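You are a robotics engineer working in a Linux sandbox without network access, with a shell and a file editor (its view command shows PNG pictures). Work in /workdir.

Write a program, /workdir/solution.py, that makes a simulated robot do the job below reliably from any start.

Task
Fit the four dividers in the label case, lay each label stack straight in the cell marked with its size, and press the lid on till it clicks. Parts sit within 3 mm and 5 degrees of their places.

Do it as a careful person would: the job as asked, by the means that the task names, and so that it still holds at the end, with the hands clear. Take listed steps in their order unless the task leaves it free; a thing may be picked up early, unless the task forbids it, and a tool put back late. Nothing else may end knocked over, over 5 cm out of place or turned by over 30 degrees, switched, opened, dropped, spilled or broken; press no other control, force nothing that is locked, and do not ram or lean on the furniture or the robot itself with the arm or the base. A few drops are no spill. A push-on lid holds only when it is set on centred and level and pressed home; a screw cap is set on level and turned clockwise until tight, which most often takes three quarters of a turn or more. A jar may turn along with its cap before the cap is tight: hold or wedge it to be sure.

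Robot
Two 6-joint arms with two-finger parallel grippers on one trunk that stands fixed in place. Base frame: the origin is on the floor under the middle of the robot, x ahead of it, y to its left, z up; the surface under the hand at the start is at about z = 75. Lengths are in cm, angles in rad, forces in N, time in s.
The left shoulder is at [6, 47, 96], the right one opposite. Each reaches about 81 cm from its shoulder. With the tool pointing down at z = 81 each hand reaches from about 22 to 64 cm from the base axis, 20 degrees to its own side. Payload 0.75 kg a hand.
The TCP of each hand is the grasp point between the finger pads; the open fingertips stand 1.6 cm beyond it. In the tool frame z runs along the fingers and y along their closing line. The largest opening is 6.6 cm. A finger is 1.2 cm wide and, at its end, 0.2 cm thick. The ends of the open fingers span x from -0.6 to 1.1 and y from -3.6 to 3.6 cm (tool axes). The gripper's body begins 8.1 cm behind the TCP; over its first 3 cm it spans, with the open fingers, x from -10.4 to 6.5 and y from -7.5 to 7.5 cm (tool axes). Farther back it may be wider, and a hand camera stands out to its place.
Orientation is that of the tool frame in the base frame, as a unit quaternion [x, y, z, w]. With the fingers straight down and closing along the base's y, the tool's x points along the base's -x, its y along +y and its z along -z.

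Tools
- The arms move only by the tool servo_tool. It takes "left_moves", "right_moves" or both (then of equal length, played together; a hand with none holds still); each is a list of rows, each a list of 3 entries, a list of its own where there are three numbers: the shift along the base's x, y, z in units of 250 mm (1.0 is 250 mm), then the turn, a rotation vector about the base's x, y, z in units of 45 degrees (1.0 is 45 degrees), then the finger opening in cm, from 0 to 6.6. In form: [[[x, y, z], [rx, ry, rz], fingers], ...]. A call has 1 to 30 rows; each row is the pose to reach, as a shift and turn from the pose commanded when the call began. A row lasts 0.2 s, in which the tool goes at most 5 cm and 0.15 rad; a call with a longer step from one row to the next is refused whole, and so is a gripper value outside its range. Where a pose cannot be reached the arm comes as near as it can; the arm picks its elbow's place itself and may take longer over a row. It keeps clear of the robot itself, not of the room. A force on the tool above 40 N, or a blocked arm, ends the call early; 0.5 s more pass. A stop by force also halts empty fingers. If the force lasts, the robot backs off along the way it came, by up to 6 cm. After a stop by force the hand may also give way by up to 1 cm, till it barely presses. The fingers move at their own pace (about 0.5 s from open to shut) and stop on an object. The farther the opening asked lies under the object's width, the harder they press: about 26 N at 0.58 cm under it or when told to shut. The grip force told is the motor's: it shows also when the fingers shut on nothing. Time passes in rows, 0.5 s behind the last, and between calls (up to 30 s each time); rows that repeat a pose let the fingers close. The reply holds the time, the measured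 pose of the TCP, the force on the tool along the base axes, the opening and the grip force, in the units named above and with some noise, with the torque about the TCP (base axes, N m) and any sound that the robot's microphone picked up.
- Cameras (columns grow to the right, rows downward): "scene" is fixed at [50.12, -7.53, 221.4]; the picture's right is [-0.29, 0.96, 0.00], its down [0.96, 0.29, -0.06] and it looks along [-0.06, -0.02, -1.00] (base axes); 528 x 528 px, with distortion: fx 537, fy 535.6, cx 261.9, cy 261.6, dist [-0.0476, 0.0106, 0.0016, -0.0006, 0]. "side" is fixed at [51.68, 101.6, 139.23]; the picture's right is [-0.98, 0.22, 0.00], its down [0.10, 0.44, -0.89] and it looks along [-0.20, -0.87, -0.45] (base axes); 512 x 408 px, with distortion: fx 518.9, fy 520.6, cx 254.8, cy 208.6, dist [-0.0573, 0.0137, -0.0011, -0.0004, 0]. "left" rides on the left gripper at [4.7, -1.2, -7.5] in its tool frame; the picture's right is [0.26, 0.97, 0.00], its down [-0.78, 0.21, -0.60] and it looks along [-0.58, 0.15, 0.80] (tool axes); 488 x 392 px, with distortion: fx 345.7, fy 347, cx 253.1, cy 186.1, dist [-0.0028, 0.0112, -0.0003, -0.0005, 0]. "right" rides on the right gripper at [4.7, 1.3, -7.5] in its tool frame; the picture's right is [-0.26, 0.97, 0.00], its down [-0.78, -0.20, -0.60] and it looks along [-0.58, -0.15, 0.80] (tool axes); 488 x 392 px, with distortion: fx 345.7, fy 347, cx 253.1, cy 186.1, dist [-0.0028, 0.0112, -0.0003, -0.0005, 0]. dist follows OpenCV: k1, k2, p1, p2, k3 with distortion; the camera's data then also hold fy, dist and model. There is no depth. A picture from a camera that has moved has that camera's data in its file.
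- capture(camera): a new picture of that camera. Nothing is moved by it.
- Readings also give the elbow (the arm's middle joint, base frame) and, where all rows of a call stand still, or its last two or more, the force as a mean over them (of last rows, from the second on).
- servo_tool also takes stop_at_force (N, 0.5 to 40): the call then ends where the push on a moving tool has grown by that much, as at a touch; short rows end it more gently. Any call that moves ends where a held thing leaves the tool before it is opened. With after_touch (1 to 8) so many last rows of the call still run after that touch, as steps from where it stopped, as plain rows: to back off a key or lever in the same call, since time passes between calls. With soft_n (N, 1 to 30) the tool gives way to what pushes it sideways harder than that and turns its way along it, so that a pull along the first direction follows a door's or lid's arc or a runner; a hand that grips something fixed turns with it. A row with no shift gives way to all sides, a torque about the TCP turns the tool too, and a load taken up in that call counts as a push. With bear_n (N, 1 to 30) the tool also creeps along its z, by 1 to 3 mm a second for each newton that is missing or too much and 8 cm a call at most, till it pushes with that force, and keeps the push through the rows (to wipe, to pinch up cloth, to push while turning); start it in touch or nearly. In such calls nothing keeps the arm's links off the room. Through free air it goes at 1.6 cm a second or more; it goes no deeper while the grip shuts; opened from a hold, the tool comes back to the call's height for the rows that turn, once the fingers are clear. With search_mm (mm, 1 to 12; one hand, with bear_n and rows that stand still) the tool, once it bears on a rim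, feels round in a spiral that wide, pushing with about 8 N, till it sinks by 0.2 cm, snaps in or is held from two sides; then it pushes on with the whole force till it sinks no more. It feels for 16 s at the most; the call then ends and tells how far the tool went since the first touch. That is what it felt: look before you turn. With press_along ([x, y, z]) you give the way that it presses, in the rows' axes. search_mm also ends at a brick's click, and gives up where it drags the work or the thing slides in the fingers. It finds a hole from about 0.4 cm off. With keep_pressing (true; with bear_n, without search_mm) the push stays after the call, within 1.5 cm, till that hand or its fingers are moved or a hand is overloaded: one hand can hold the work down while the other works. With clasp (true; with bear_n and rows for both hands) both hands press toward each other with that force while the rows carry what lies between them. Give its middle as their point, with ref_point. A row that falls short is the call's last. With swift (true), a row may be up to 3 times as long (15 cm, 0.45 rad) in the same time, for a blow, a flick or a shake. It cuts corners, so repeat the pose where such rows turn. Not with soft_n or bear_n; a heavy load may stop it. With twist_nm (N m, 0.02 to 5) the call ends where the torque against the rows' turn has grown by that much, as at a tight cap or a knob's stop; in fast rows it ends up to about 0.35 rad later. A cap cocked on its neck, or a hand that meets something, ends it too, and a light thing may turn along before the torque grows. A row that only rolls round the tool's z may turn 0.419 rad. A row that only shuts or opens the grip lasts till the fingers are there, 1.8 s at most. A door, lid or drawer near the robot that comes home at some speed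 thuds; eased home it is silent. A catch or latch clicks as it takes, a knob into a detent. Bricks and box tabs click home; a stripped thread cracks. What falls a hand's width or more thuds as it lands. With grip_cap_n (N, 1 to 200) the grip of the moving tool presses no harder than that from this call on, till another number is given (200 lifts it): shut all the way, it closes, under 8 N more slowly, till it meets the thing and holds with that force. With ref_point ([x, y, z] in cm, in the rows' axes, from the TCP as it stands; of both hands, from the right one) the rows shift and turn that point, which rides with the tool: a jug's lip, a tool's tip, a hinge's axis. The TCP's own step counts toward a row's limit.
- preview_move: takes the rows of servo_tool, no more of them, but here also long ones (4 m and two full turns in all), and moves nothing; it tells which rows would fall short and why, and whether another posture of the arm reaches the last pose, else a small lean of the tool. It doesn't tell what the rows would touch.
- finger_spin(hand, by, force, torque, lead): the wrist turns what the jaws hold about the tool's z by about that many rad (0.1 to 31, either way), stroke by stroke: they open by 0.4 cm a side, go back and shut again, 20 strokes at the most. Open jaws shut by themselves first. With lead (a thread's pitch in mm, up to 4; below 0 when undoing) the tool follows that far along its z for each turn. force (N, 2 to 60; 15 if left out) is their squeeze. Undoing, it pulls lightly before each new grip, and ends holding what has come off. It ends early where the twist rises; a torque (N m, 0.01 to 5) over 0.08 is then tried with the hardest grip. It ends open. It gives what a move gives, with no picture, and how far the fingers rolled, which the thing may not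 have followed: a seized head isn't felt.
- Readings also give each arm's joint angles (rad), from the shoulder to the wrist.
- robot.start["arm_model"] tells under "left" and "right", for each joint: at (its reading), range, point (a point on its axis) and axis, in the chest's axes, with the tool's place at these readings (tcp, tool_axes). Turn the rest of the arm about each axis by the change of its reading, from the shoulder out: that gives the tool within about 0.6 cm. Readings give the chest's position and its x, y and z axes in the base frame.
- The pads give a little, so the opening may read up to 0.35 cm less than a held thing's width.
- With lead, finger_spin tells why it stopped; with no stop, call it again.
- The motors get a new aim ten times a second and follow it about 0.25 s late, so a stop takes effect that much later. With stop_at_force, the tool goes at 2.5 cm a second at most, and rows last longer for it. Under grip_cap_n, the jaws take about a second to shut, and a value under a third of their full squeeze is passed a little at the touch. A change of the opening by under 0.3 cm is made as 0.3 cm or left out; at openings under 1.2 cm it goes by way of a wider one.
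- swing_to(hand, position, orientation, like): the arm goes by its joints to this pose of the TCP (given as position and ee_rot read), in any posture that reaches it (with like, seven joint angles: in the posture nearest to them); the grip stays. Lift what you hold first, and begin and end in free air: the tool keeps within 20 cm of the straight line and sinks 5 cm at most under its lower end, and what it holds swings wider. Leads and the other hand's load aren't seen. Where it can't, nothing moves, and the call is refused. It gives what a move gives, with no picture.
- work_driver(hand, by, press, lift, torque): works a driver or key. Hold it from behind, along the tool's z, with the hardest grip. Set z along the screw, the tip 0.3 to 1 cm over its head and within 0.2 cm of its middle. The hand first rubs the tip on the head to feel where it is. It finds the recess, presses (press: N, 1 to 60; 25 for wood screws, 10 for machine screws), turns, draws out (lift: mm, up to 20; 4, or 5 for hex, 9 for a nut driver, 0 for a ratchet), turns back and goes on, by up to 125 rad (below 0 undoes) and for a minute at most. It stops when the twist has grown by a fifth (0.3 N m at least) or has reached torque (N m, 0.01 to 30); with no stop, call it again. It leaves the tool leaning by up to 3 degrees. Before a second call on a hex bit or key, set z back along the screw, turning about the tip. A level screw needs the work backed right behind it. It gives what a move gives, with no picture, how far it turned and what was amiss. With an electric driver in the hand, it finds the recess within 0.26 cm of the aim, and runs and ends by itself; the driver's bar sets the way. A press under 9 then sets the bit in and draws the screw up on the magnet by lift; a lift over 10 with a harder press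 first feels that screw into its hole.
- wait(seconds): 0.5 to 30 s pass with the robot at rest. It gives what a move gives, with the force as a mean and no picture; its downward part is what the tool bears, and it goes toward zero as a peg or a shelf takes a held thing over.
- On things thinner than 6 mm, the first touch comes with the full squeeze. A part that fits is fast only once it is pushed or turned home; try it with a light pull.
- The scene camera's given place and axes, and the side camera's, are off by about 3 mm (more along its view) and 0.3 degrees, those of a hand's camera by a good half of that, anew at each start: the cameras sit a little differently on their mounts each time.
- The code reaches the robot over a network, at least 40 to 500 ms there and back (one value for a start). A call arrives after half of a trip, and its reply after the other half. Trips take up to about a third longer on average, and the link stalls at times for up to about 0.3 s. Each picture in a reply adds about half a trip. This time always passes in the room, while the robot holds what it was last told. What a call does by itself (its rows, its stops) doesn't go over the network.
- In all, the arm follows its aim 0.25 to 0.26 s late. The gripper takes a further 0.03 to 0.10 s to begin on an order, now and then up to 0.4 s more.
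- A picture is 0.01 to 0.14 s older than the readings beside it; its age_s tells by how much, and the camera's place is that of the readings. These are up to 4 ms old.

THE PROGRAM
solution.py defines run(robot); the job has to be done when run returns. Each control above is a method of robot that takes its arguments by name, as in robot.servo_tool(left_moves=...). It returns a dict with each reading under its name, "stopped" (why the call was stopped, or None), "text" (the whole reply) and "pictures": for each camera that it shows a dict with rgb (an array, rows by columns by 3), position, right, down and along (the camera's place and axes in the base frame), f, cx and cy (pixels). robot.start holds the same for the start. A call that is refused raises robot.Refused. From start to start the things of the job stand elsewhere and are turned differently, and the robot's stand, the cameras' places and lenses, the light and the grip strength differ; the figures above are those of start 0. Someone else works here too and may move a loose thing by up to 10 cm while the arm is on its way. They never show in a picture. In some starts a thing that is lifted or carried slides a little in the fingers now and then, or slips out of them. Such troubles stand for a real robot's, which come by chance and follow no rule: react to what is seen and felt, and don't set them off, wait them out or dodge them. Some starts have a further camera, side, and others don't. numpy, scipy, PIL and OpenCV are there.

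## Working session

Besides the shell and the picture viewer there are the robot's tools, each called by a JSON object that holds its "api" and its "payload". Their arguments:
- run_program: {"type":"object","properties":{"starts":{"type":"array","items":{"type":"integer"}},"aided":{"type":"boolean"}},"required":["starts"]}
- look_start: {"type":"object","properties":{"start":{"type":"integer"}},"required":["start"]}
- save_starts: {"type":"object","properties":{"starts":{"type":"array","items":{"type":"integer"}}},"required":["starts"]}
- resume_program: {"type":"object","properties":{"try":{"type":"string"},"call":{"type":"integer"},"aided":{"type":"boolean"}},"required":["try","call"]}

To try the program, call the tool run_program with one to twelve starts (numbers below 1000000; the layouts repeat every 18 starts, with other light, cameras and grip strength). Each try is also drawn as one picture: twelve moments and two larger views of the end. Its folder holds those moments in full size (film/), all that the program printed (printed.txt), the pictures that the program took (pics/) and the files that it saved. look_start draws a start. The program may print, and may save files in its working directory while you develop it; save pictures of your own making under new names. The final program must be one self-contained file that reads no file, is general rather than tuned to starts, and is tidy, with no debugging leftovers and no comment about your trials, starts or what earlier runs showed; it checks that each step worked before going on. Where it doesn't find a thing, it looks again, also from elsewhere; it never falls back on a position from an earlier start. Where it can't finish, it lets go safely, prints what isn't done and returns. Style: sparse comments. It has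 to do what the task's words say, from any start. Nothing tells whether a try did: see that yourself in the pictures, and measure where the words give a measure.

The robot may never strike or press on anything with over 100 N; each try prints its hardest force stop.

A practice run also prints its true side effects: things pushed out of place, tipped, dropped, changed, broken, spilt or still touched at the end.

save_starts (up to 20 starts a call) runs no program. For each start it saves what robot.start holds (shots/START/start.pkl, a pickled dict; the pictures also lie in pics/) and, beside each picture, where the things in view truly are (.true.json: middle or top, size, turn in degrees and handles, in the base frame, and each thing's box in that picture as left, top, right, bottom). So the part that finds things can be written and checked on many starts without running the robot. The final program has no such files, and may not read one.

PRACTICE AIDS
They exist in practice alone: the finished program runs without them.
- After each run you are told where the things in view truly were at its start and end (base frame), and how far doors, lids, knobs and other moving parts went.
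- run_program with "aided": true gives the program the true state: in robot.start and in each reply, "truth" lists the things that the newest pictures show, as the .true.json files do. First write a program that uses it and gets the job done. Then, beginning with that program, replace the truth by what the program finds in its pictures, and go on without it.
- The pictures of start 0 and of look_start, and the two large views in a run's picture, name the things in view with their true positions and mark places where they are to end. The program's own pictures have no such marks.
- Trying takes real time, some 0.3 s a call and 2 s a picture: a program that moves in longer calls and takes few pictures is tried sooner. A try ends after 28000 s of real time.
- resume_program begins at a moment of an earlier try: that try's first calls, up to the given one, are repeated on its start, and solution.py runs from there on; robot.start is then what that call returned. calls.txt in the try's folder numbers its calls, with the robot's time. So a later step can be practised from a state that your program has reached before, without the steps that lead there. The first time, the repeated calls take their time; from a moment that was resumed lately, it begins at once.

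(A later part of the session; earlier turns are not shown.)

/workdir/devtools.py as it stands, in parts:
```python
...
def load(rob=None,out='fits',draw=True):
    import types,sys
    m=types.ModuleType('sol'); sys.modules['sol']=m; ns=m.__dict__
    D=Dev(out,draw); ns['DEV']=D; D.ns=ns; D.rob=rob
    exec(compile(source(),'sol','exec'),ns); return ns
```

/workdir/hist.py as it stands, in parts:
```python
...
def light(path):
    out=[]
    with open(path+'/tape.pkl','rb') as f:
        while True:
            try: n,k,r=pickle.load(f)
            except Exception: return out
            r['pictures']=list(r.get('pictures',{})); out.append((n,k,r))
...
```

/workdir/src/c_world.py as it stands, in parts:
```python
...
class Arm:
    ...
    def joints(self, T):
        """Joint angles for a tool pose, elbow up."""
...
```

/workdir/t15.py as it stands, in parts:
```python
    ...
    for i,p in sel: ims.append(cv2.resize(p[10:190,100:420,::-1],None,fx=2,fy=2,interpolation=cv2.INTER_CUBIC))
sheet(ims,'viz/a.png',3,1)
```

```bash
cd /workdir && cat src/e_steps.py
```

```text
    # ---- taking and letting go

    def clasp(self, arm, thing, grasp, opening, company, squeeze=200):
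        """Grips the thing with the tool at `grasp` in its frame."""
        def above(height):
            return arm.within_reach(raised(thing.pose @ grasp, height))

        arm.opening = 6.6
        self.approach(arm, above(6))
        if not self.spot(self.view(arm), *company, least=0.4):
            raise Trouble('it is not where it was')
        self.go(arm, above(2.5), pace=1.5)
        self.spot(self.view(arm), thing)
        DEV.true(self, thing, 'pick')  #DEV
        arm.opening = opening
        self.go(arm, above(1.6), pace=1.5, pause=1)
        self.settle(arm, above(1.6), (0.3, 0.2, 0.3), 1.0)
        self.go(arm, above(0), pace=1.0)
        self.settle(arm, above(0), (0.2, 0.12, 0.15), 1.0)
        self.grip(arm, 0, grip_cap_n=squeeze)
        if not 0.4 * thing.width < arm.gap < thing.width + 0.5:
            raise Trouble('it is not between the fingers')

    def take(self, arm, thing, grasp, opening, company, squeeze=200):
        self.clasp(arm, thing, grasp, opening, company, squeeze)
        closing = abs(grasp[:3, 1]).round()
        slide = diff(inv(thing.pose) @ arm.pose, grasp) * np.r_[1 - closing, closing]
        arm.load, thing.play = thing, np.r_[0.6 * (1 - closing) + 0.04, (5 * closing + 0.7) * DEG]
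        thing.source = thing.pose
        thing.put(arm.pose @ inv(shifted(grasp, slide)), 0.3 * thing.play + spread(0.02, 0.2), arm)
        self.lift(arm)

    def release(self, arm, opening, parent=None):
        thing, arm.load = arm.load, None
        thing.put(thing.pose, spread(0.1, 0.5), parent)
        thing.play = on_table(0.5, 3)
        self.grip(arm, opening)
        self.lift(arm)

    def set_down(self, arm, place):
        thing = arm.load
        self.go(arm, *self.over(arm, arm.within_reach(raised(place, 3) @ inv(thing.local)), TABLE + 8.5))
        self.spot(self.view(arm), thing)
        self.go(arm, raised(place, -0.1) @ inv(thing.local), pace=1.0, touching=True)
        if thing.pose[2, 3] > place[2, 3] + 0.8:
            raise Trouble('something is in its way')
        self.release(arm, thing.width + 1.3)
        thing.put(flat(*thing.pose[:2, 3], place[2, 3], yaw_of(thing.pose)), on_table(0.3, 4))

    def put_back(self, arm):
        self.set_down(arm, arm.load.source)

    def bring(self, thing, place, height, bearing=None):
        """Carries the held thing over its place, with the left hand's camera watching from this side."""
        arm = thing.parent
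        if not arm.reaches(self.carry_to(thing, place), -0.7):
            self.put_back(arm)
            raise Trouble('its place is out of reach')
        ways = {arm: self.over(arm, arm.within_reach(self.carry_to(thing, raised(place, height))), TABLE + 9)}
        if bearing:
            self.left.opening, ways[self.left] = 6.6, [self.watch_pose(bearing)]
        self.move(ways)

    def carry_to(self, thing, place):
        """Tool pose that brings the held thing to this place in the case's frame."""
        return self.case.pose @ place @ inv(thing.local)

    def misfit(self, thing, place):
        """Shift and turn of the thing from its place in the case, in the place's axes."""
        return diff(inv(self.case.pose @ place) @ thing.pose, pose())

    def watch(self, thing, place):
        """Measures the case with both hands' cameras and the thing with the left one."""
        case_seen = thing is not self.lid and self.spot(self.view(self.right), self.case, least=0.6)
        view = self.view(self.left)
        if not (self.spot(view, self.case, least=0.6) or case_seen):
            raise Trouble('the case is not where it was')
        seen = self.spot(view, thing, least=0.45)
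        DEV.true(self, thing, 'rel', place)  #DEV
        return seen

    # ---- case

    def draw_case(self):
        """Draws the case nearer by its near wall where the far cells lie out of reach."""
        case = self.case

        def reached(shift):
            cells = [pose(-shift * X) @ case.pose @ self.cell(stack) for stack in self.stacks if stack in self.todo]
            return all(self.plan_stack(self.right, cell, cell)[0] < 50 for cell in cells)

        way = next((shift for shift in np.arange(0, 15, 0.5) if reached(shift)), 15)
        if way:
            DEV.say('draw', way)  #DEV
            arm, grasp = self.right, hand(np.array([(WALL - CASE[0]) / 2, 0, CASE[2] - 0.7]), -90, 10)
            self.clasp(arm, case, grasp, 1.4, [case], squeeze=14)
            start = arm.pose
            self.go(arm, pose(-(way + 0.5) * X) @ start, pace=0.5, touching=True)
            case.put(pose(diff(arm.pose, start)[:3] * (1, 1, 0)) @ case.pose, on_table(0.3, 2))
            self.grip(arm, 1.2)
            self.lift(arm)
            arm.opening = 6.6
            self.lift(arm, 5, 3)
            if not self.spot(self.view(arm), case, least=0.6):
                raise Trouble('it is not in sight')

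    # ---- dividers

    def plan_divider(self, divider, seat):
        options = []
        for heading, flip, tilt in itertools.product((0, 180), (0, np.pi), range(-20, 31, 5)):
            grasp, place = hand(0.5 * Z, heading, tilt), seat @ flat(0, 0, 0, flip)
            pick, put = divider.pose @ grasp, self.case.pose @ place @ grasp
            if put[1, 0] > -0.5 and all(self.right.reaches(raised(T, h), 1) for T in (pick, put) for h in (0, 5)):
                options.append((abs(tilt - 15) + 4 * abs(self.right.joints(pick) - self.right.joints(put))[5], grasp, place))
        if not options:
            raise Trouble('it or its place is out of reach')
        return min(options, key=lambda option: option[0])[1:]

    def fit_divider(self, divider):
        arm, length = self.right, divider.shape.boxes[0][1][0]
        if not arm.load:
            self.draw_case()
            row = 1 if self.dividers.index(divider) < 2 else -1
            seat = flat(row * PITCH[0] / 2, 0, CASE_FLOOR, np.pi / 2) if length == LONG else flat(0, row * PITCH[1] / 2, CASE_FLOOR)
            grasp, divider.seat = self.plan_divider(divider, seat)
            self.take(arm, divider, grasp, 2.0, [d for d in self.dividers if not d.parent])
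        seat, side = divider.seat, np.sign(divider.local[0, 0])
        rim, slope = CASE[2] - CASE_FLOOR, 0.9 / length

        def at(gap, height, pitch=0.0, across=0.0):
            corner = side * length / 2 * X
            return self.carry_to(divider, seat @ pose(corner + (-side * gap, across, height), turn(Y * side * pitch)) @ pose(-corner))

        self.bring(divider, seat, rim + 3, 125 if length == LONG else 90)
        self.watch(divider, seat)
        for across in (0, 0, 0.15, -0.15):
            self.go(arm, at(0.25, rim + 0.5, slope), pace=1.0)
            self.watch(divider, seat)
            self.settle(arm, at(0.25, rim + 0.5, slope), (0.1, 0.15, 0.15), 0.6)
            self.go(arm, at(0.25, rim - 0.4, slope), pace=0.6)
            self.go(arm, at(-0.15, rim - 0.4, slope), pace=0.3, touching=True)
            self.go(arm, at(-0.1, rim - 0.35), pace=0.3, touching=True)
            self.watch(divider, seat)
            self.settle(arm, at(0, rim - 0.35, 0, across), (0.3, 0.07, 0.15), 0.5, 4)
            DEV.say('  entry', self.misfit(divider, seat) / spread(1, 1))  #DEV
            self.go(arm, at(0, 1.0, 0, across), pace=0.5, touching=True)
            if self.misfit(divider, seat)[2] < 1.45:
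                self.go(arm, at(0, -0.15), pace=0.5, touching=True)
                self.snapped = False
                self.press(arm, 12)
                self.watch(divider, seat)
                off = self.misfit(divider, seat)
                if off[2] + abs(off[4]) * length / 2 < 0.4:
                    break
            DEV.say('stuck', self.misfit(divider, seat) / spread(1, 1))  #DEV
            self.go(arm, at(0, rim + 0.8), pace=0.8)
        else:
            raise Trouble('it does not go in')
        self.go(arm, arm.pose, touching=True)
        self.release(arm, 1.3, self.case)
        divider.play = spread(0.2, 1)
        self.watch(divider, seat)
        DEV.true(self, divider, 'placed', seat)  #DEV
        divider.put(self.case.pose @ seat, spread(0.03, 0.2), self.case)

    # ---- stacks

    def cell(self, stack):
        return flat(*PITCH * SIZES[stack.name][1], CASE_FLOOR)

    def plan_stack(self, arm, source, goal, rough=False):
        """Cost and grasp for moving a stack; a rough grasp may be a little askew."""
        options = [(np.inf, None)]
        skews = range(0, 16, 5) if rough else [0]
        for tilt, lean, skew in itertools.product((10, 15, 20, 25, 30, 35), skews, skews):
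            grasp = hand((STACK[2] - 0.7) * Z, (90 + skew) * arm.side, tilt, lean * arm.side)
            room = REACH - max(arm.stretch(raised(T @ grasp, h)) for T in (source, goal) for h in (0, 3))
            if room > 0.3 and all(arm.reaches(T @ grasp) for T in (source, goal)):
                options.append((tilt + 3 * lean + 4 * skew + 15 * max(0, 2 - room), grasp))
        return min(options, key=lambda option: option[0])

    def pass_on(self, stack):
        """The left hand sets the stack down where the right one reaches it."""
        arm, options = self.left, []
        for yaw in range(0, -36, -5):
            goal = flat(*self.relay, TRAY_FLOOR, yaw * DEG)
            cost, grasp = self.plan_stack(arm, stack.pose, goal, rough=True)
            options.append((cost + self.plan_stack(self.right, goal, self.case.pose @ self.cell(stack))[0] - 0.3 * yaw, goal, grasp))
        cost, goal, grasp = min(options, key=lambda option: option[0])
        if cost == np.inf:
            raise Trouble('it is out of reach')
        self.take(arm, stack, grasp, 3.8, [stack], squeeze=14)
        self.set_down(arm, goal)

    def fetch_stack(self, stack):
        self.draw_case()
        goal = self.case.pose @ self.cell(stack)
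        if all(self.plan_stack(arm, stack.pose, goal)[1] is None for arm in self.arms):
            self.pass_on(stack)
        arm = min(self.arms, key=lambda arm: self.plan_stack(arm, stack.pose, goal)[0])
        grasp = self.plan_stack(arm, stack.pose, goal)[1]
        if grasp is None:
            raise Trouble('it is out of reach')
        if stack.parent:
            self.take(arm, stack, raised(grasp, self.clearance(stack, grasp).clip(0, 0.25)), 3.3, [stack], squeeze=14)
        else:
            self.take(arm, stack, grasp, 3.8, [stack], squeeze=14)

    def clearance(self, stack, tool):
        """Height from which a stack is let go; beside a wall, tilted fingers have no room to go deeper."""
        tilt = np.arccos(-tool[2, 2]) / DEG
        return np.interp(tilt * abs(SIZES[stack.name][1][0]), (10, 15, 35), (-0.1, 0, 0.46))

    def lay_stack(self, stack):
        cell, colour = self.cell(stack), SIZES[stack.name][0]
        if stack.parent not in self.arms:
            self.fetch_stack(stack)
        arm, stack.shape = stack.parent, stack_shape(colour)
        self.bring(stack, cell, 5.5)
        for height in (3.0, 1.1):
            view = self.view(arm)
            if not self.spot(view, self.case, least=0.6) and height > 2:
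                raise Trouble('the case is not where it was')
            self.spot(view, stack)
            DEV.true(self, stack, 'rel', cell)  #DEV
            self.go(arm, self.carry_to(stack, raised(cell, height)), pace=1.0)
            self.settle(arm, self.carry_to(stack, raised(cell, height)), (0.2, 0.2, 0.3), 1.5)
        height = self.clearance(stack, arm.pose)
        self.go(arm, self.carry_to(stack, raised(cell, max(height, 0.2))), pace=0.6)
        self.settle(arm, self.carry_to(stack, raised(cell, max(height, 0.15))), (0.1, 0.1, 0.2), 1.2)
        if height < 0.05:
            self.go(arm, self.carry_to(stack, raised(cell, height)), pace=0.6, touching=True)
        off = self.misfit(stack, cell)
        DEV.say('  down', off / spread(1, 1), height)  #DEV
        if off[2] > height + 0.6:
            raise Trouble('something is in its way')
        self.release(arm, arm.gap + 0.4, self.case)
        stack.shape = band_shape(colour)
        stack.put(self.case.pose @ cell @ flat(*off[:2], 0, off[5]), on_table(0.15, 2), self.case)
        arm.opening = 6.6
        self.lift(arm, 3, 4)
        view = self.view(arm)
        self.spot(view, self.case, least=0.6)
        if not self.spot(view, stack):
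            raise Trouble('it does not show in its cell')
        DEV.true(self, stack, 'placed', cell)  #DEV
        off = self.misfit(stack, cell)
        if np.hypot(*off[:2]) > 0.24 or abs(off[5]) > 3.5 * DEG:
            raise Trouble('it lies askew')

    # ---- lid

    def close_lid(self, lid):
        arm, seat = self.right, flat(0, 0, LID_SEAT)
        if not arm.load:
            grasps = [hand((LID[2] + 0.35) * Z, -90, tilt) for tilt in range(0, 31, 5)]
            grasps = [g for g in grasps if all(arm.reaches(raised(T @ g, 4), 1) for T in (lid.pose, self.case.pose @ seat))]
            if not grasps:
                raise Trouble('it is out of reach')
            lid.shape = lid_shape(BEIGE)
            self.take(arm, lid, grasps[0], 3.5, [lid])
        lid.shape, self.snapped = lid_shape(DARK), False
        self.bring(lid, seat, 4.5, 125)
        self.watch(lid, seat)
        self.move({arm: [self.carry_to(lid, raised(seat, 2))], self.left: [self.watch_pose(90)]})
        for _ in range(3):
            self.watch(lid, seat)
            self.settle(arm, self.carry_to(lid, raised(seat, 1.0)), (0.08, 0.08, 0.2), 0.5, 4)
            self.watch(lid, seat)
            self.settle(arm, self.carry_to(lid, raised(seat, 0.9)), (0.08, 0.08, 0.2), 0.5)
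            self.go(arm, self.carry_to(lid, raised(seat, 0.1)), pace=0.4, touching=True)
            self.press(arm, 36)
            if not self.snapped:
                self.play({arm: [arm.harder(12)]}, pause=2)
            DEV.say('snapped', self.snapped, arm.force, self.misfit(lid, seat) / spread(1, 1))  #DEV
            if self.snapped:
                break
            self.lift(arm, 1.5)
        else:
            raise Trouble('it does not click')
        self.go(arm, arm.pose, touching=True)
        self.release(arm, 3.5, self.case)
        DEV.true(self, lid, 'placed', seat)  #DEV

    # ---- the whole job

    def regroup(self, thing, closer):
        """Backs off and finds the case and what is loose anew."""
        for arm in self.arms:
            if arm.pose[2, 3] < TABLE + 7:
                if not arm.load:
                    self.grip(arm, min(arm.gap + 0.4, 6.6))
                self.lift(arm, 4)
        kind = next((group for group in (self.dividers, self.stacks) if thing in group), [thing])
        self.survey([body for body in {*kind, self.case} if not body.parent], closer)

    def attempt(self, step, thing):
        for count in range(6):
            DEV.say('==', thing.name, count); DEV.save(self)  #DEV
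            try:
                if count:
                    self.regroup(thing, closer=count % 3 == 0)
                return step(thing)
            except Trouble as trouble:
                print(f'{thing.name}: {trouble}')
                DEV.trouble(self, thing)  #DEV
        raise Trouble(f'gave up on the {thing.name}')

    def prepare(self):
        self.survey([self.case] + self.todo)
        places = np.array([stack.pose[:2, 3] for stack in self.stacks])
        self.tray, self.relay = flat(*places.mean(0), TRAY_FLOOR), places[places.sum(1).argmin()] - 0.5
        self.attempt(self.calibrate, self.case)

    def work(self):
        while self.todo:
            thing, step = self.todo[0], self.close_lid
            if thing in self.dividers:
                step = self.fit_divider
            elif thing in self.stacks:
                step = self.lay_stack
                thing = min(self.todo[:-1], key=lambda stack: np.linalg.norm(stack.pose[:2, 3] - self.relay))
            self.attempt(step, thing)
            self.todo.remove(thing)

    def leave(self):
        """Puts back what is still held and takes the hands away."""
        for arm in self.arms:
            with contextlib.suppress(Trouble, self.robot.Refused):
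                if arm.load:
                    self.put_back(arm)
            with contextlib.suppress(Trouble, self.robot.Refused):
                if arm.load:
                    self.release(arm, arm.gap + 1)
        with contextlib.suppress(Trouble, self.robot.Refused):
            self.park()


def run(robot):
    job = Job(robot)
    try:
        job.prepare()
        job.work()
    except (Trouble, robot.Refused) as trouble:
        print(f'{trouble}; not done: ' + ', '.join(thing.name for thing in job.todo))
    job.leave()
```

```bash
cd /workdir && cat devtools.py solution.py exp.py dry.py ent.py hist.py sheet.py; ls runs
```

```text
import numpy as np, cv2, pickle, os, time, gzip
np.set_printoptions(precision=2,suppress=True,linewidth=200)
PARTS=['a_base','b_see','c_world','d_job','e_steps']
def source(dev=True):
    s=''.join(open(f'/workdir/src/{p}.py').read() for p in PARTS if os.path.exists(f'/workdir/src/{p}.py'))
    if not dev: s=''.join(l for l in s.splitlines(True) if not l.rstrip().endswith('#DEV'))
    return s
class Dev:
    def __init__(s,out='fits',draw=True): s.n=0; s.k=0; s.out=out; s.draw=draw; s.ns=None; s.quiet=False; s.pic=0; os.makedirs(out,exist_ok=True)
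    def say(s,*a): print(*[f'c{s.rob.n}']*(a[0]=='=='),*[np.round(x,2) if isinstance(x,(float,np.floating,np.ndarray)) else x for x in a],flush=True)
    def save(s,job):
        class P(pickle.Pickler):
            def persistent_id(_,o): return 'robot' if o is job.robot else None
        if isinstance(s.rob,Recorder): P(open(f'job{s.rob.n}.pkl','wb')).dump(job)
    def true(s,job,thing,label,place=None):
        ns=s.ns; tr=s.rob.last.get('truth'); tr=tr.get('things') if isinstance(tr,dict) else tr; out=[]
        if place is not None: out+=[job.misfit(thing,place)/ns['spread'](1,1)]
        if tr:
            name='label stack' if thing in job.stacks else 'case lid' if thing is job.lid else 'label case' if thing is job.case else thing.name
            c=[t for t in tr if t['name']==name]; k=[t for t in tr if t['name']=='label case']
            if c:
                t=min(c,key=lambda t:np.linalg.norm(t['centre']-thing.pose[:3,3]-[0,0,1]))
                if place is None: out+=['true-est',np.array(t['centre'][:2])-thing.pose[:2,3]]
                elif k:
                    C=ns['flat'](*k[0]['centre'][:2],75,np.radians(k[0]['yaw']+90))@place; T=ns['flat'](*t['centre'][:2],t['foot_top_z'][0],np.radians(t['yaw']+90*('divider' not in name)))
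                    d=ns['inv'](C)@T; out+=['true',d[:3,3],int(round((np.degrees(ns['yaw_of'](d))+90)%180-90)),t['tilt']]
        s.say(' '*2*(label!='placed')+label,*out)
    def trouble(s,job,thing):
        if isinstance(s.rob,Recorder): s.say('  (trouble at call',s.rob.n,')')
    def restore(s,path):
        class U(pickle.Unpickler):
            def persistent_load(_,o): return s.rob
        return U(open(path,'rb')).load()
    def move(s,L):
        ns=s.ns; r=s.reply
        if s.quiet and not r['stopped']: return
        for arm,t in L['ways'].items():
            e=ns['diff'](arm.pose,t[-1]) if t else np.zeros(6)
            print(f"  t{r['time']:.0f} c{s.rob.n} {arm.name[0]} n{len(L['aims'][arm])}",np.round(arm.pose[:3,3],1),'err',np.round(e[:3]*10,1),np.round(e[3:]*57.3,1),'F',np.round(arm.force),'g',arm.gap,(r['stopped'] or '')[:110],' '.join(x for x in r['text'].split('\n') if any(w in x.lower() for w in ('sound','click','thud','heard'))),flush=True)
    def fit(s,L):
        view,seen=L['view'],L['seen']; good=(abs(L['miss'])<1.2)&(L['trust']>.1); ok=not(L['share']<L['least'] or L['surprise']>80)
        s.n+=1; names='+'.join(b.name[:5] for b in L['bodies']) if len(L['bodies'])<4 else f"{L['bodies'][0].name[:5]}+{len(L['bodies'])-1}"
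        rms=np.sqrt(np.mean(L['miss'][good]**2)) if good.any() else 9
        print(f"  fit{s.n} {view.camera.parent.name[0]} {names} n{len(good)} share {L['share']:.2f} rms {rms:.2f} sur {L['surprise']:.0f}",'' if ok else 'FAIL',flush=True)
        if s.draw:
            z=2; im=cv2.resize(((view.rgb/255)**.8*255).astype(np.uint8)[:,:,::-1],None,fx=z,fy=z,interpolation=cv2.INTER_CUBIC).copy()
            cv2.drawContours(im,cv2.findContours(cv2.resize(view.mask,None,fx=z,fy=z),cv2.RETR_LIST,cv2.CHAIN_APPROX_SIMPLE)[0],-1,(160,90,0),1)
            for u,g in zip(view.project(seen.points()),good): cv2.circle(im,tuple(np.round(((u+.5)*z-.5)*8).astype(int)),12,(0,255,0) if g else (0,0,255),-1,cv2.LINE_AA,3)
            cv2.imwrite(f'{s.out}/{s.n:03d}.jpg',im,[cv2.IMWRITE_JPEG_QUALITY,88])
class Recorder:
    def __init__(s,robot):
        s.robot=robot; s.start=robot.start; s.Refused=robot.Refused; s.f=open('tape.pkl','wb'); s.n=0; s.last=robot.start; s.put('start',{},robot.start)
    def put(s,name,kw,r):
        r=dict(r); r['pictures']={c:dict(p,rgb=cv2.imencode('.png',p['rgb'])[1]) for c,p in r.get('pictures',{}).items()}
        pickle.dump((name,kw,r),s.f); s.f.flush()
    def __getattr__(s,name):
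        def call(**kw):
            r=getattr(s.robot,name)(**kw); s.n+=1; s.last=r; s.put(name,kw,r); return r
        return call
def tape(path):
    out=[]
    with open(path+'/tape.pkl','rb') as f:
        while True:
            try: name,kw,r=pickle.load(f)
            except Exception: return out
            for p in r['pictures'].values(): p['rgb']=cv2.imdecode(p['rgb'],1)
            out.append((name,kw,r))
class End(BaseException): pass
class Replay:
    class Refused(Exception): pass
    def __init__(s,path): s.t=tape(path); s.start=s.last=s.t[0][2]; s.n=0
    def __getattr__(s,name):
        def call(**kw):
            if s.n+1>=len(s.t): raise End('tape end')
            n,k,r=s.t[s.n+1]
            if n!=name or k.get('camera')!=kw.get('camera'): raise End(f'diverged at {s.n+1}: {name} {kw.get("camera")} vs {n} {k.get("camera")}')
            s.n+=1; s.last=r; return r
        return call
def load(rob=None,out='fits',draw=True):
    import types,sys
    m=types.ModuleType('sol'); sys.modules['sol']=m; ns=m.__dict__
    D=Dev(out,draw); ns['DEV']=D; D.ns=ns; D.rob=rob
    exec(compile(source(),'sol','exec'),ns); return ns
import sys; sys.path.insert(0,'/workdir')
import devtools, contextlib, traceback
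def run(robot):
    rob=devtools.Recorder(robot); ns=devtools.load(rob); e={}
    with open('log.txt','w') as f, contextlib.redirect_stdout(f):
        try:
            exec(open('/workdir/exp.py').read(),e); e['main'](ns,rob)
        except Exception: traceback.print_exc(file=f)
def main(ns,robot):
    ns['run'](robot); robot.capture(camera='scene')
import sys,json,fake,devtools,numpy as np
# ideal arms, true start poses
for st in map(int,sys.argv[1:]):
    rob=fake.Fake(st); ns=devtools.load(rob,'viz/fits'); D=ns['DEV']; D.quiet=True; out=[]; D.say=lambda *a:out.append(a) if a[0] in('draw',) else None; D.true=lambda *a:None; D.save=lambda *a:None
    J=ns['Job']; J.spot=lambda *a,**k:True; ns['World'].fit=lambda *a,**k:True; J.view=lambda *a:None
    def press(s,arm,f): s.snapped=True
    J.press=press; g=J.clasp; n=[]
    def clasp(s,arm,thing,grasp,*a,**k):
        rob.w=thing.width; g(s,arm,thing,grasp,*a,**k); n.append(arm.name[0]+str(int(round(np.degrees(np.arccos(-grasp[2,2]))))))
    J.clasp=clasp; ns['Arm'].DEAD_BAND=np.zeros(6); ns['Arm'].COMPLIANCE=0
    def survey(s,bodies,closer=False):
        if s.case.local is not None: raise SystemExit('resurvey')
        T=json.load(open(f'shots/{st}/pics/000_scene.true.json'))['things']; f=ns['flat']; sg=np.ones(6)*.01
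        P=lambda t,z,o=90:f(*t['centre'][:2],z,np.radians(t['yaw']+o))
        s.case.put(P([t for t in T if t['name']=='label case'][0],75),sg); s.lid.put(P([t for t in T if t['name']=='case lid'][0],75.4),sg)
        d=[t for t in T if 'divider' in t['name']]
        for k,b in enumerate(s.dividers): b.put(P(d[0],75.4,0)@ns['pose']((0,-3.5*k,0)),sg)
        S=[t for t in T if t['name']=='label stack']; tr=[t for t in T if 'tray' in t['name']]
        C=P(tr[0],75.4) if tr else f(*np.mean([t['centre'][:2] for t in S],0),75.4)
        G=[C@ns['pose']((6.1*i,8.1*j,0)) for i in(-1,0,1) for j in(-1,0,1)]
        for k,nm in enumerate('S M L XL XXL XXXL 4XL 5XL 6XL'.split()): [b for b in s.stacks if b.name==nm][0].put(P(S[k],75.4) if len(S)==9 else G[k],sg)
        s.park()
    J.survey=survey
    ns['run'](rob); print(st,'t',round(rob.r['time']),'calls',rob.n,out,' '.join(n))
import sys,re,glob
for f in sorted(glob.glob(sys.argv[1]+'*/log.txt')):
    print('#',f.split('/')[1]); L=open(f).read().splitlines(); n=0
    for i,l in enumerate(L):
        if '== ' in l: name=l.split('== ')[1][:5]; n=0
        if l.startswith('  entry'):
            n+=1
            if n>int(sys.argv[2]): continue
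            rel=[x for x in L[:i] if x.startswith('  rel')][-2:]
            res=next((x for x in L[i:] if x.startswith(('stuck','placed')) or 'divider:' in x),'')
            g=lambda s:re.sub(r'\s+',' ',s).replace('rel ','').replace('[ ','[').replace('0.','.')
            print(name,n,g(rel[0])[:70],'|',g(rel[1]),'=>',g(res)[:24] if 'placed' not in res else 'OK')
import sys,pickle,numpy as np
def light(path):
    out=[]
    with open(path+'/tape.pkl','rb') as f:
        while True:
            try: n,k,r=pickle.load(f)
            except Exception: return out
            r['pictures']=list(r.get('pictures',{})); out.append((n,k,r))
def things(r):
    t=r.get('truth'); return (t.get('things') if isinstance(t,dict) else t) or []
if __name__=='__main__':
    t=light(sys.argv[1]); a,b=int(sys.argv[2]),int(sys.argv[3]); key=sys.argv[4]; last=None
    for i,(n,k,r) in enumerate(t[:b]):
        if i<a or not r['pictures']: continue
        s=' | '.join(f"{x['name'][:5]} {x['centre'][0]} {x['centre'][1]} {x['centre'][2]} y{x['yaw']:.0f} t{x['tilt']}" for x in things(r) if any(w in x['name'] for w in key.split(',')))
        if s!=last: print(i,r['pictures'],s)
        last=s
import sys, cv2, numpy as np
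def sheet(files, out, cols=3, scale=1.0, gamma=1.0):
    ims=[]
    for f in files:
        im=cv2.imread(f) if isinstance(f,str) else f
        if gamma!=1: im=((im/255.)**gamma*255).astype(np.uint8)
        im=cv2.resize(im,None,fx=scale,fy=scale,interpolation=cv2.INTER_CUBIC if scale>=1 else cv2.INTER_AREA)
        if isinstance(f,str): cv2.putText(im,f.split('/')[-1][:-4],(3,14),0,0.45,(0,255,255),1)
        ims.append(im)
    H=max(i.shape[0] for i in ims); W=max(i.shape[1] for i in ims)
    rows=(len(ims)+cols-1)//cols
    g=np.zeros((rows*H,cols*W,3),np.uint8)
    for k,i in enumerate(ims): g[k//cols*H:k//cols*H+i.shape[0],k%cols*W:k%cols*W+i.shape[1]]=i
    cv2.imwrite(out,g)
if __name__=='__main__':
    sheet(sys.argv[4:],sys.argv[1],int(sys.argv[2]),float(sys.argv[3]))
002_start1
003_start1
004_start10
004_start13
004_start2
004_start6
005_start2
005_start6
006_start11
006_start15
006_start3
006_start4
007_start11
007_start4
008_start0
008_start3
009_start0
009_start11
009_start15
009_start2
009_start6
009_start9
010_start11
010_start15
010_start22
010_start43
010_start64
010_start85
011_start112
011_start131
011_start151
011_start176
011_start196
011_start199
011_start219
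011_start242
011_start262
011_start282
011_start301
011_start323
```

View /workdir/start0/pics/000_side.png

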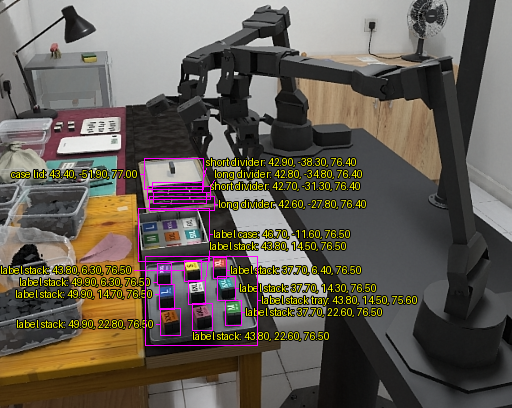

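```bash
cd /workdir && ls runs/011_start112 runs/011_start112/film | head -80; sed -n 1,110p runs/011_start112/log.txt | cut -c1-170
```

```text
runs/011_start112:
calls.txt
film
film.png
fits
job111.pkl
job160.pkl
job197.pkl
job2.pkl
job235.pkl
job268.pkl
job290.pkl
job326.pkl
job360.pkl
job394.pkl
job428.pkl
job462.pkl
job483.pkl
job516.pkl
job532.pkl
job542.pkl
job8.pkl
job80.pkl
log.txt
pics
printed.txt
solution.py
tape.pkl

runs/011_start112/film:
00_0s.png
01_40s.png
02_64s.png
03_100s.png
04_141s.png
05_177s.png
06_251s.png
07_312s.png
08_407s.png
09_559s.png
10_613s.png
11_659s.png
  t4 c1 l n17 [ 11.9  22.4 100.2] err [-0.8  1.1  4.9] [ 1.2 -0.7  0. ] F [ 1. -4.  1.] g 6.61  
  t4 c1 r n17 [ 12.  -22.5 100.2] err [-0.1 -1.6  4.9] [-1.2 -0.9 -0. ] F [1. 3. 2.] g 6.61  
case 0.85 [ 52.5  -12.75] -3.0
lid 0.89 [ 50.75 -51.5 ] 0.0
rack 0.79 [ 50.5 -43.5] -1.5
S 0.86 [49.    4.75] 6.0
6XL 0.84 [48.5 13. ] 0.0
L 0.81 [54.5 13.5] 0.0
5XL 0.78 [42.5  12.25] 6.0
4XL 0.72 [48.25 21.  ] 12.0
XXXL 0.72 [55.25  5.25] -6.0
XXL 0.67 [54.75 21.5 ] 6.0
XL 0.57 [43.    4.25] -6.0
M 0.47 [42.  20.5] 0.0
c2 == case 0
  t14 c3 r n14 [ 52.3 -15.2  87.1] err [ -1.7  -2.1 -12.1] [-0.2  1.1 -0.4] F [-3. -1.  1.] g 6.61  
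  t14 c3 l n29 [43.   1.  88.9] err [ -1.8   3.8 -14.5] [1.8 1.7 0.1] F [-4.  5.  0.] g 6.61  
  fit1 r finge n58 share 0.77 rms 0.17 sur 2 
  fit2 r case n484 share 0.96 rms 0.21 sur 4 
  fit3 l finge n58 share 0.70 rms 0.16 sur 2 
  fit4 l case n614 share 0.98 rms 0.29 sur 5 
  t21 c6 r n10 [ 46.7 -14.5  84.8] err [-2.4  1.4  1.2] [0.4 1.6 1.1] F [-5. -3.  1.] g 6.61  
  t21 c6 l n5 [51.2  4.9 90.3] err [ 3.  -0.6 -0.5] [-0.4  0.7  0.3] F [-8.  5. -1.] g 6.61  
  fit5 r finge n58 share 0.79 rms 0.27 sur 0 
  fit6 r case n398 share 1.00 rms 0.25 sur 1 
  fit7 l finge n58 share 0.66 rms 0.16 sur 0 
  fit8 l case n628 share 0.92 rms 0.30 sur 3 
c8 == long divider 0
draw 1.0
  t31 c10 r n12 [ 44.7 -12.5  84.9] err [-0.8 -0.3 -1.2] [-1.8 -0.  -0.1] F [1. 0. 2.] g 6.61  
  t31 c10 l n44 [33.9 26.9 92.8] err [-1.1 -4.4 13. ] [ 1.3  1.3 -0.8] F [ 5. -3. -0.] g 6.61  
  fit9 r finge n58 share 0.93 rms 0.17 sur 0 
  fit10 r case n206 share 0.98 rms 0.35 sur 0 
  t32 c12 r n3 [ 44.8 -12.5  81.6] err [ 1.1 -0.3  1.6] [-0.1 -0.3 -0. ] F [0. 2. 2.] g 6.61  
  fit11 r case n186 share 0.99 rms 0.36 sur 0 
  pick true-est [-0.1   0.63]
  t34 c14 r n1 [ 44.7 -12.6  80.7] err [-0.3 -1.4  0.9] [-0.   0.  -0.3] F [ 0. -0.  1.] g 1.44  
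  t35 c15 r n3 [ 44.7 -12.5  79.1] err [-0.7 -0.4  0.9] [0.2 0.2 0.2] F [0. 2. 2.] g 1.44  
  t37 c16 r n1 [ 44.7 -12.5  78.9] err [0. 0. 0.] [0. 0. 0.] F [-2. -2.  5.] g 0.28  
  t38 c17 r n4 [ 43.4 -12.6  78.9] err [ 1.8 -1.   0.2] [-0.   0.2 -0.3] F [ 5.  4. -3.] g 0.28  
  t40 c18 r n1 [ 43.2 -12.4  78.9] err [0. 0. 0.] [0. 0. 0.] F [ 4.  4. -2.] g 1.19  
  t41 c19 r n4 [ 43.2 -12.4  81.7] err [ 0.8 -0.1 -2. ] [-0.3  0.   0.1] F [-0.  1. -3.] g 1.19  
  t42 c20 r n3 [ 43.2 -12.3  86.7] err [-0.3  1.4  0.4] [0.1 0.3 0.3] F [-0. -1. -3.] g 6.54  
  fit12 r case n223 share 0.96 rms 0.35 sur 0 
  t47 c22 r n18 [ 51.8 -28.   83.8] err [1.6 0.3 3.1] [ 0.8  2.6 -0.6] F [2. 1. 1.] g 6.54  
  t47 c22 l n1 [33.9 27.4 91.3] err [-1.1  1.2 -2.8] [0.6 0.5 0. ] F [1. 1. 2.] g 6.61  
  fit13 r long +3 n367 share 0.85 rms 0.31 sur 5 
  t48 c24 r n4 [ 51.3 -27.7  80.1] err [-2.   0.3  0.9] [0.1 0.1 0.6] F [1. 1. 1.] g 6.54  
  fit14 r long  n102 share 0.48 rms 0.61 sur 1 FAIL
  fit15 r long  n100 share 0.46 rms 0.62 sur 0 FAIL
  pick true-est [-0.01  0.87]
  t50 c26 r n1 [ 51.5 -27.7  79.1] err [ 0.4 -0.5 -0.5] [-0.1 -0.4 -0. ] F [-4. -1.  1.] g 4.97  
  t51 c27 r n2 [ 51.5 -27.8  77.4] err [ 0.7 -1.1 -0.7] [-0.  -0.2 -0.4] F [-5. -2.  2.] g 2.97  
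  t52 c28 r n1 [ 51.5 -27.8  77.4] err [0. 0. 0.] [0. 0. 0.] F [-7. -3.  1.] g 0.21  
  t53 c29 r n4 [ 51.4 -27.7  80. ] err [-1.   0.4 -3.2] [-0.1  0.6 -0.1] F [ 2. -1. -2.] g 0.21  
  t59 c30 r n18 [ 53.5 -13.7  83. ] err [-0.6  0.7  0. ] [-2.6  0.9  0.4] F [0. 1. 2.] g 0.21  
  t59 c30 l n26 [41.8  0.8 89.2] err [ -0.5   3.4 -11.5] [ 2.   1.8 -0.7] F [-5.  6.  0.] g 6.61  
  fit16 r case n188 share 1.00 rms 0.21 sur 0 
  fit17 l finge n58 share 0.70 rms 0.19 sur 0 
  fit18 l case n537 share 0.96 rms 0.29 sur 1 
  fit19 l long  n91 share 0.57 rms 0.50 sur 1 
  rel [-0.11 -0.11  5.47 -0.66 -4.01  0.61] true [-0.27 -0.06  5.13] 1 3
  t61 c33 r n3 [ 53.7 -14.2  81. ] err [ 1.4 -2.   0.8] [-0.3 -0.  -0.1] F [2. 1. 2.] g 0.21  
  fit20 r case n158 share 1.00 rms 0.23 sur 0 
  fit21 l case n516 share 0.94 rms 0.51 sur 23 
  fit22 l long  n80 share 0.42 rms 0.56 sur 2 FAIL
  fit23 l long  n137 share 0.30 rms 0.62 sur 13 FAIL
  rel [ 0.31  0.    3.51  0.05 -3.19 -0.1 ] true [0.31 0.18 3.33] 0 2
  t62 c36 r n2 [ 53.6 -14.2  79.9] err [-0.7 -0.9 -1.8] [-0.5  0.3 -0.1] F [-3. -1.  2.] g 0.21  
  t63 c37 r n3 [ 53.8 -13.8  80. ] err [ 0.6 -0.1 -0.3] [ 0.2 -0.3 -0.1] F [-7. -5.  1.] g 0.21  
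  t64 c38 r n2 [ 53.7 -13.8  79.5] err [-0.3  1.2 -1.5] [ 0.1 -0.2 -0.1] F [ 8.  4. -3.] g 0.21  
  fit24 r case n143 share 1.00 rms 0.18 sur 14 
  fit25 l case n485 share 0.96 rms 0.42 sur 6 
  fit26 l long  n116 share 0.38 rms 0.33 sur 4 FAIL
  fit27 l long  n117 share 0.39 rms 0.35 sur 2 FAIL
  rel [ 0.08  0.03  1.98  0.19  0.05 -0.31] true [0.02 0.06 1.93] 0 1
  t66 c41 r n1 [ 53.6 -13.9  79.5] err [-1.  -0.7 -1.7] [ 0.2  0.1 -0.3] F [-2. -2. -1.] g 0.21  
  t67 c42 r n1 [ 53.8 -13.8  79.8] err [0.6 0.8 1.2] [ 0.2 -0.2  0. ] F [-6. -5.  1.] g 0.21  
  entry [-0.09  0.06  2.31  0.23  0.23  0.03]
  t68 c43 r n4 [ 54.  -13.6  79.1] err [2.3 2.8 6.4] [ 0.9 -0.6  0. ] F [1. 0. 6.] g 0.21  
stuck [-0.32  0.23  1.65  0.55  0.9   0.04]
  t69 c44 r n3 [ 53.7 -13.8  80.5] err [-0.6  0.3 -2.7] [ 0.1 -0.1  0.1] F [-0.  0. -4.] g 0.21  
  t70 c45 r n1 [ 53.8 -14.   81.2] err [1.1 0.2 1.5] [-0.   0.1  0.1] F [-8. -5.  0.] g 0.21  
  fit28 r case n165 share 1.00 rms 0.21 sur 2 
  fit29 l case n530 share 0.95 rms 0.41 sur 5 
  fit30 l long  n84 share 0.68 rms 0.32 sur 1 
  rel [0.11 0.2  3.87 0.47 1.14 0.26] true [0.1  0.26 3.63] 0 1
  t72 c48 r n1 [ 53.6 -13.8  80.8] err [-0.6  1.   0.1] [ 0.3 -0.2  0.3] F [-8. -4.  0.] g 0.21  
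  t73 c49 r n2 [ 53.9 -13.8  80.3] err [1.8 1.5 3.3] [ 0.2 -0.4  0.1] F [-4. -2.  1.] g 0.21  
  t74 c50 r n2 [ 53.6 -13.7  79.8] err [-0.9 -2.1 -0.9] [-0.2  0.3 -0.1] F [-7. -5.  0.] g 0.21  
  t75 c51 r n2 [ 53.7 -13.8  79.2] err [-0.1 -1.4 -2.6] [-0.7  0.6 -0.1] F [ 9.  5. -2.] g 0.21  
  fit31 r case n127 share 1.00 rms 0.19 sur 0 
  fit32 l case n478 share 0.95 rms 0.41 sur 2 
  fit33 l long  n87 share 0.61 rms 0.36 sur 0 
  rel [ 0.01  0.03  1.92 -0.23 -0.94 -0.32] true [0.02 0.06 1.73] 0 1
  t76 c54 r n1 [ 53.6 -14.   79.1] err [-1.2 -1.  -3.3] [-0.4  0.4 -0.2] F [ 9.  6. -2.] g 0.21  
  t76 c55 r n1 [ 53.7 -14.   79.3] err [ 0.2 -0.9 -1.9] [-0.2  0.2 -0.2] F [ 8.  5. -2.] g 0.21  
  t77 c56 r n1 [ 53.7 -13.9  79.4] err [ 0.2 -0.7 -1. ] [-0.2  0.  -0.2] F [ 8.  5. -3.] g 0.21  
  entry [ 0.08  0.03  2.07  0.01 -0.2  -0.21]
  t78 c57 r n3 [ 53.6 -13.9  78.7] err [-0.3 -0.1  4.5] [ 0.3 -0.2  0.1] F [1. 1. 1.] g 0.21  
stuck [ 0.   -0.03  1.45  0.2   0.31  0.13]
  t80 c58 r n3 [ 53.7 -13.8  80.6] err [-0.   0.5 -0.6] [0.  0.3 0.2] F [ 0. -0. -3.] g 0.21  
  t80 c59 r n1 [ 53.7 -13.9  81.2] err [0.  1.4 3.8] [ 0.3 -0.4  0.1] F [-6. -5.  0.] g 0.21  
  fit34 r case n165 share 1.00 rms 0.24 sur 5 
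  fit35 l case n543 share 0.96 rms 0.39 sur 8 
  fit36 l long  n86 share 0.56 rms 0.29 sur 1 
  rel [ 0.04  0.25  3.83  0.65 -2.68 -0.16] true [0.   0.26 3.43] 0 2
  t82 c62 r n1 [ 53.3 -14.2  80.7] err [-1.5 -1.4 -1.5] [-0.3  0.5  0.1] F [2. 2. 2.] g 0.21  
  t82 c63 r n1 [ 53.5 -14.1  80.8] err [ 0.2 -0.8 -0.6] [-0.   0.1 -0.2] F [-1. -0. -2.] g 0.21  
  t83 c64 r n2 [ 53.6 -14.   80.3] err [0.8 1.  3.2] [ 0.2 -0.4 -0.1] F [0. 0. 2.] g 0.21  
```

```bash
cd /workdir && F=runs/011_start112/fits; python sheet.py viz/a.jpg 2 0.8 $F/013.jpg $F/019.jpg $F/024.jpg $F/026.jpg
```

```text
(no output)
```

View /workdir/viz/a.jpg

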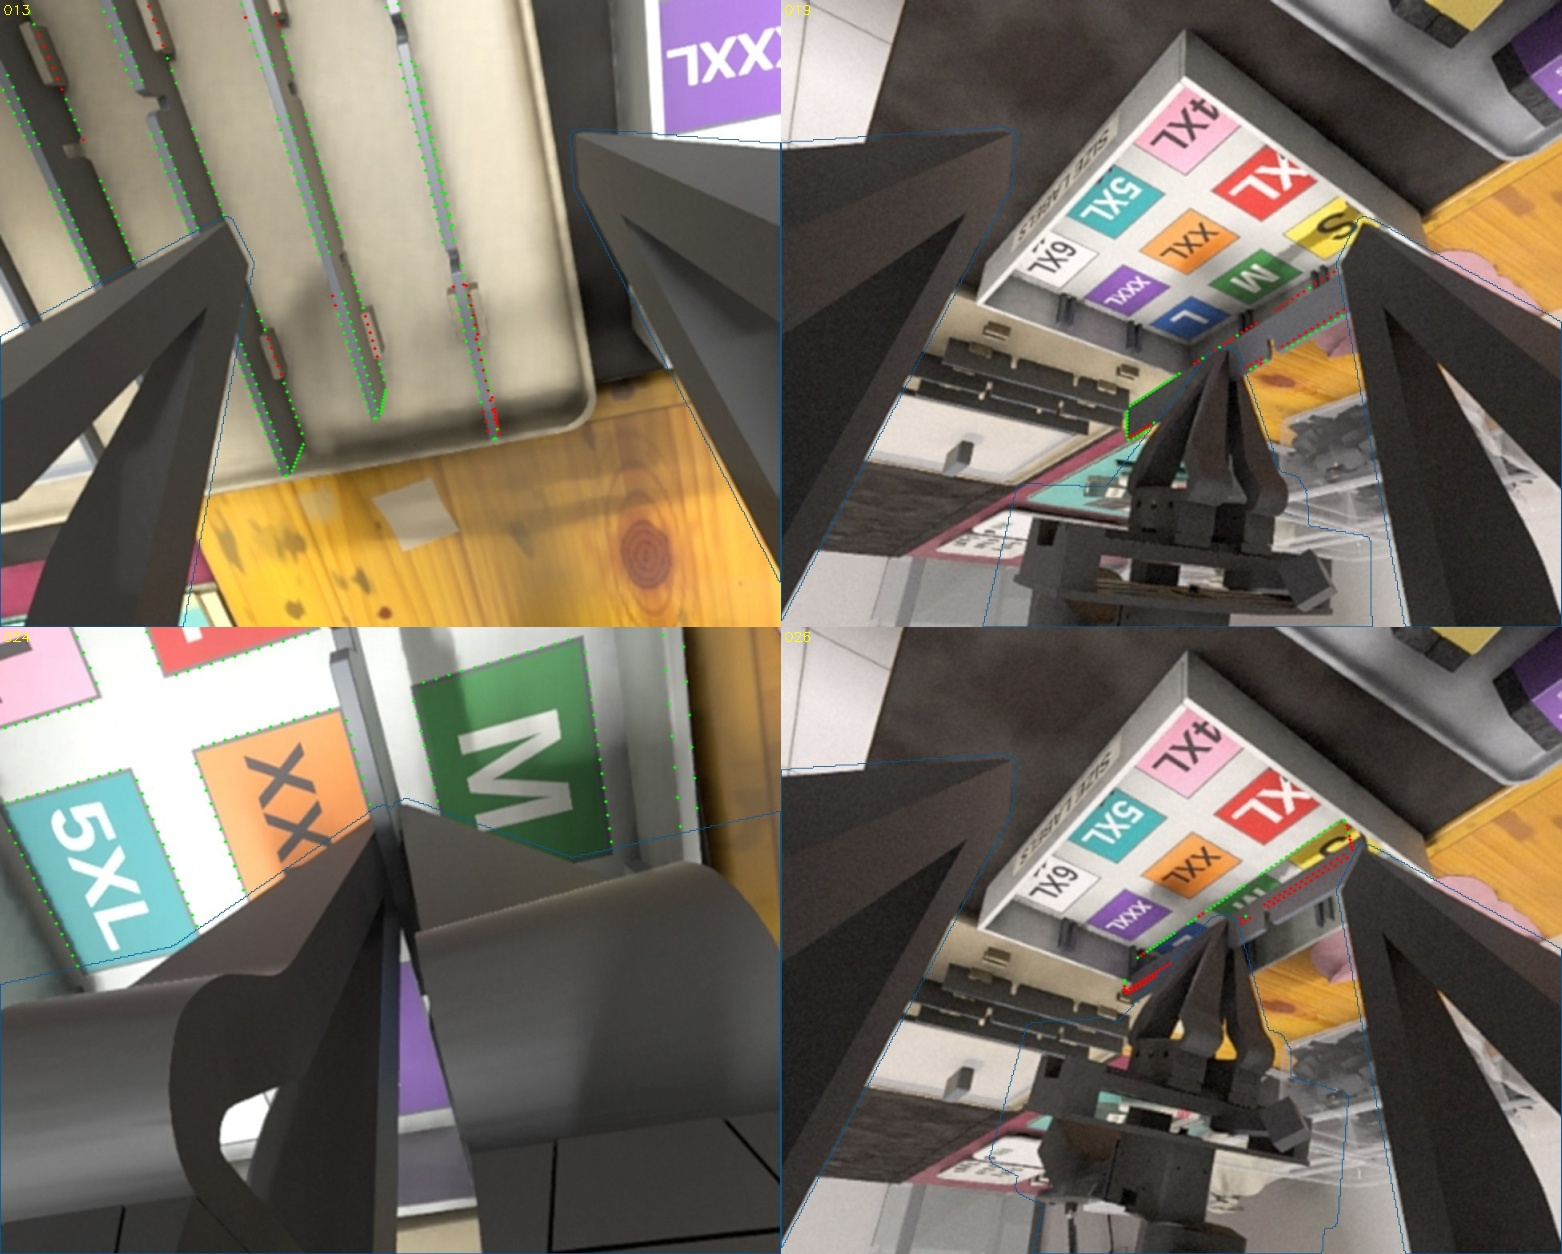

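```bash
cd /workdir && export OMP_NUM_THREADS=1 && cp -r src src_ctx4 && cat > t17.py <<'E'
import sys,pickle,glob,numpy as np,devtools,hist
from scipy.spatial.transform import Rotation
ns=devtools.load(None,'viz/fits'); out={}
class R: pass
for run in sorted(glob.glob('runs/011_*')):
    t=hist.light(run); r=R(); r.start=t[0][2]
    arm=ns['Arm'](r,ns['World'](),'right')
    P=lambda r:ns['pose'](r['right_position'],Rotation.from_quat(r['right_ee_rot']).as_matrix())
    aim=P(t[0][2]); q=arm.joints(aim); rows=[]
    for i,(n,k,rep) in enumerate(t):
        if n!='servo_tool': continue
        qn=arm.joints(P(rep)); path=[arm.joints(aim)]
        if 'right_moves' in k:
            for m in k['right_moves']:
                a=ns['shifted'](aim,np.r_[np.array(m[0])*25,np.array(m[1])*np.pi/4]); path.append(arm.joints(a))
            aim=a
        rows.append(dict(i=i,t=rep['time'],q0=q,q=qn,path=np.array(path),F=np.array(rep['right_force']),stop=rep['stopped'],gap=rep['right_finger_gap'],p=P(rep)[:3,3]))
        q=qn
        if rep['stopped']: break
    out[run]=rows; print(run,len(rows))
pickle.dump(out,open('t17.pkl','wb'))
E
python t17.py && cat > t18.py <<'E'
import pickle,numpy as np,matplotlib; matplotlib.use('Agg'); import matplotlib.pyplot as plt
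D=pickle.load(open('t17.pkl','rb'))
fig,ax=plt.subplots(6,3,figsize=(18,14))
for c,run in enumerate(['runs/011_start112','runs/011_start219','runs/011_start282']):
    R=D[run]
    for j in range(6):
        e=np.array([r['path'][-1][j]-r['q'][j] for r in R])*1e3; dq=np.array([r['q'][j]-r['q0'][j] for r in R])*1e3
        ax[j,c].scatter(np.arcsinh(dq/2),e,s=8,c=np.arange(len(e))); ax[j,c].set_ylim(np.percentile(e,[2,98])+[-2,2]); ax[j,c].grid()
plt.tight_layout(); plt.savefig('viz/a.png',dpi=70)
E
python t18.py
```

```text
runs/011_start112 405
runs/011_start131 78
runs/011_start151 477
runs/011_start176 344
runs/011_start196 305
runs/011_start199 412
runs/011_start219 273
runs/011_start242 306
runs/011_start262 342
runs/011_start282 329
runs/011_start301 256
runs/011_start323 294Traceback (most recent call last):
  File "/workdir/t18.py", line 1, in <module>
    import pickle,numpy as np,matplotlib; matplotlib.use('Agg'); import matplotlib.pyplot as plt
    ^^^^^^^^^^^^^^^^^^^^^^^^^^^^^^^^^^^^
ModuleNotFoundError: No module named 'matplotlib'
```

```bash
cd /workdir && export OMP_NUM_THREADS=1 && cat > sc.py <<'E'
import numpy as np,cv2
def panel(x,y,w=480,h=190,col=None,ylim=None,xlim=None,title=''):
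    im=np.full((h,w,3),255,np.uint8); x=np.asarray(x); y=np.asarray(y)
    y0,y1=ylim or (np.percentile(y,1)-1,np.percentile(y,99)+1); x0,x1=xlim or (x.min(),x.max())
    X=lambda v:int((v-x0)/(x1-x0)*(w-40)+35); Y=lambda v:int(h-8-(v-y0)/(y1-y0)*(h-16))
    st=[s for s in(.05,.1,.2,.5,1,2,5,10,20,50) if (y1-y0)/s<9][0]
    for g in np.arange(np.ceil(y0/st)*st,y1,st): cv2.line(im,(35,Y(g)),(w,Y(g)),(220,220,220)); cv2.putText(im,f'{g:.3g}',(0,Y(g)+4),0,.35,(0,0,0))
    if x0<0<x1: cv2.line(im,(X(0),0),(X(0),h),(200,200,200))
    for k,(a,b) in enumerate(zip(x,y)): cv2.circle(im,(X(a),Y(b)),2,(200,0,0) if col is None else tuple(map(int,col[k])),-1)
    cv2.putText(im,title,(40,12),0,.4,(0,0,200)); return im
def grid(ps,cols,out='viz/a.png'):
    cv2.imwrite(out,np.vstack([np.hstack(ps[i:i+cols]) for i in range(0,len(ps),cols)]))
E
cat > t18.py <<'E'
import pickle,numpy as np,sc
D=pickle.load(open('t17.pkl','rb')); ps=[]
for j in range(6):
    for c,run in enumerate(['runs/011_start112','runs/011_start219','runs/011_start282']):
        R=D[run]
        e=np.array([r['path'][-1][j]-r['q'][j] for r in R])*1e3; dq=np.array([r['q'][j]-r['q0'][j] for r in R])*1e3
        n=len(e); col=[(255*(1-k/n),0,255*k/n) for k in range(n)]
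        ps.append(sc.panel(np.arcsinh(dq/2),e,col=col,xlim=(-6,6),title=f'{run[-3:]} j{j}'))
sc.grid(ps,3)
E
python t18.py
```

```text
(no output)
```

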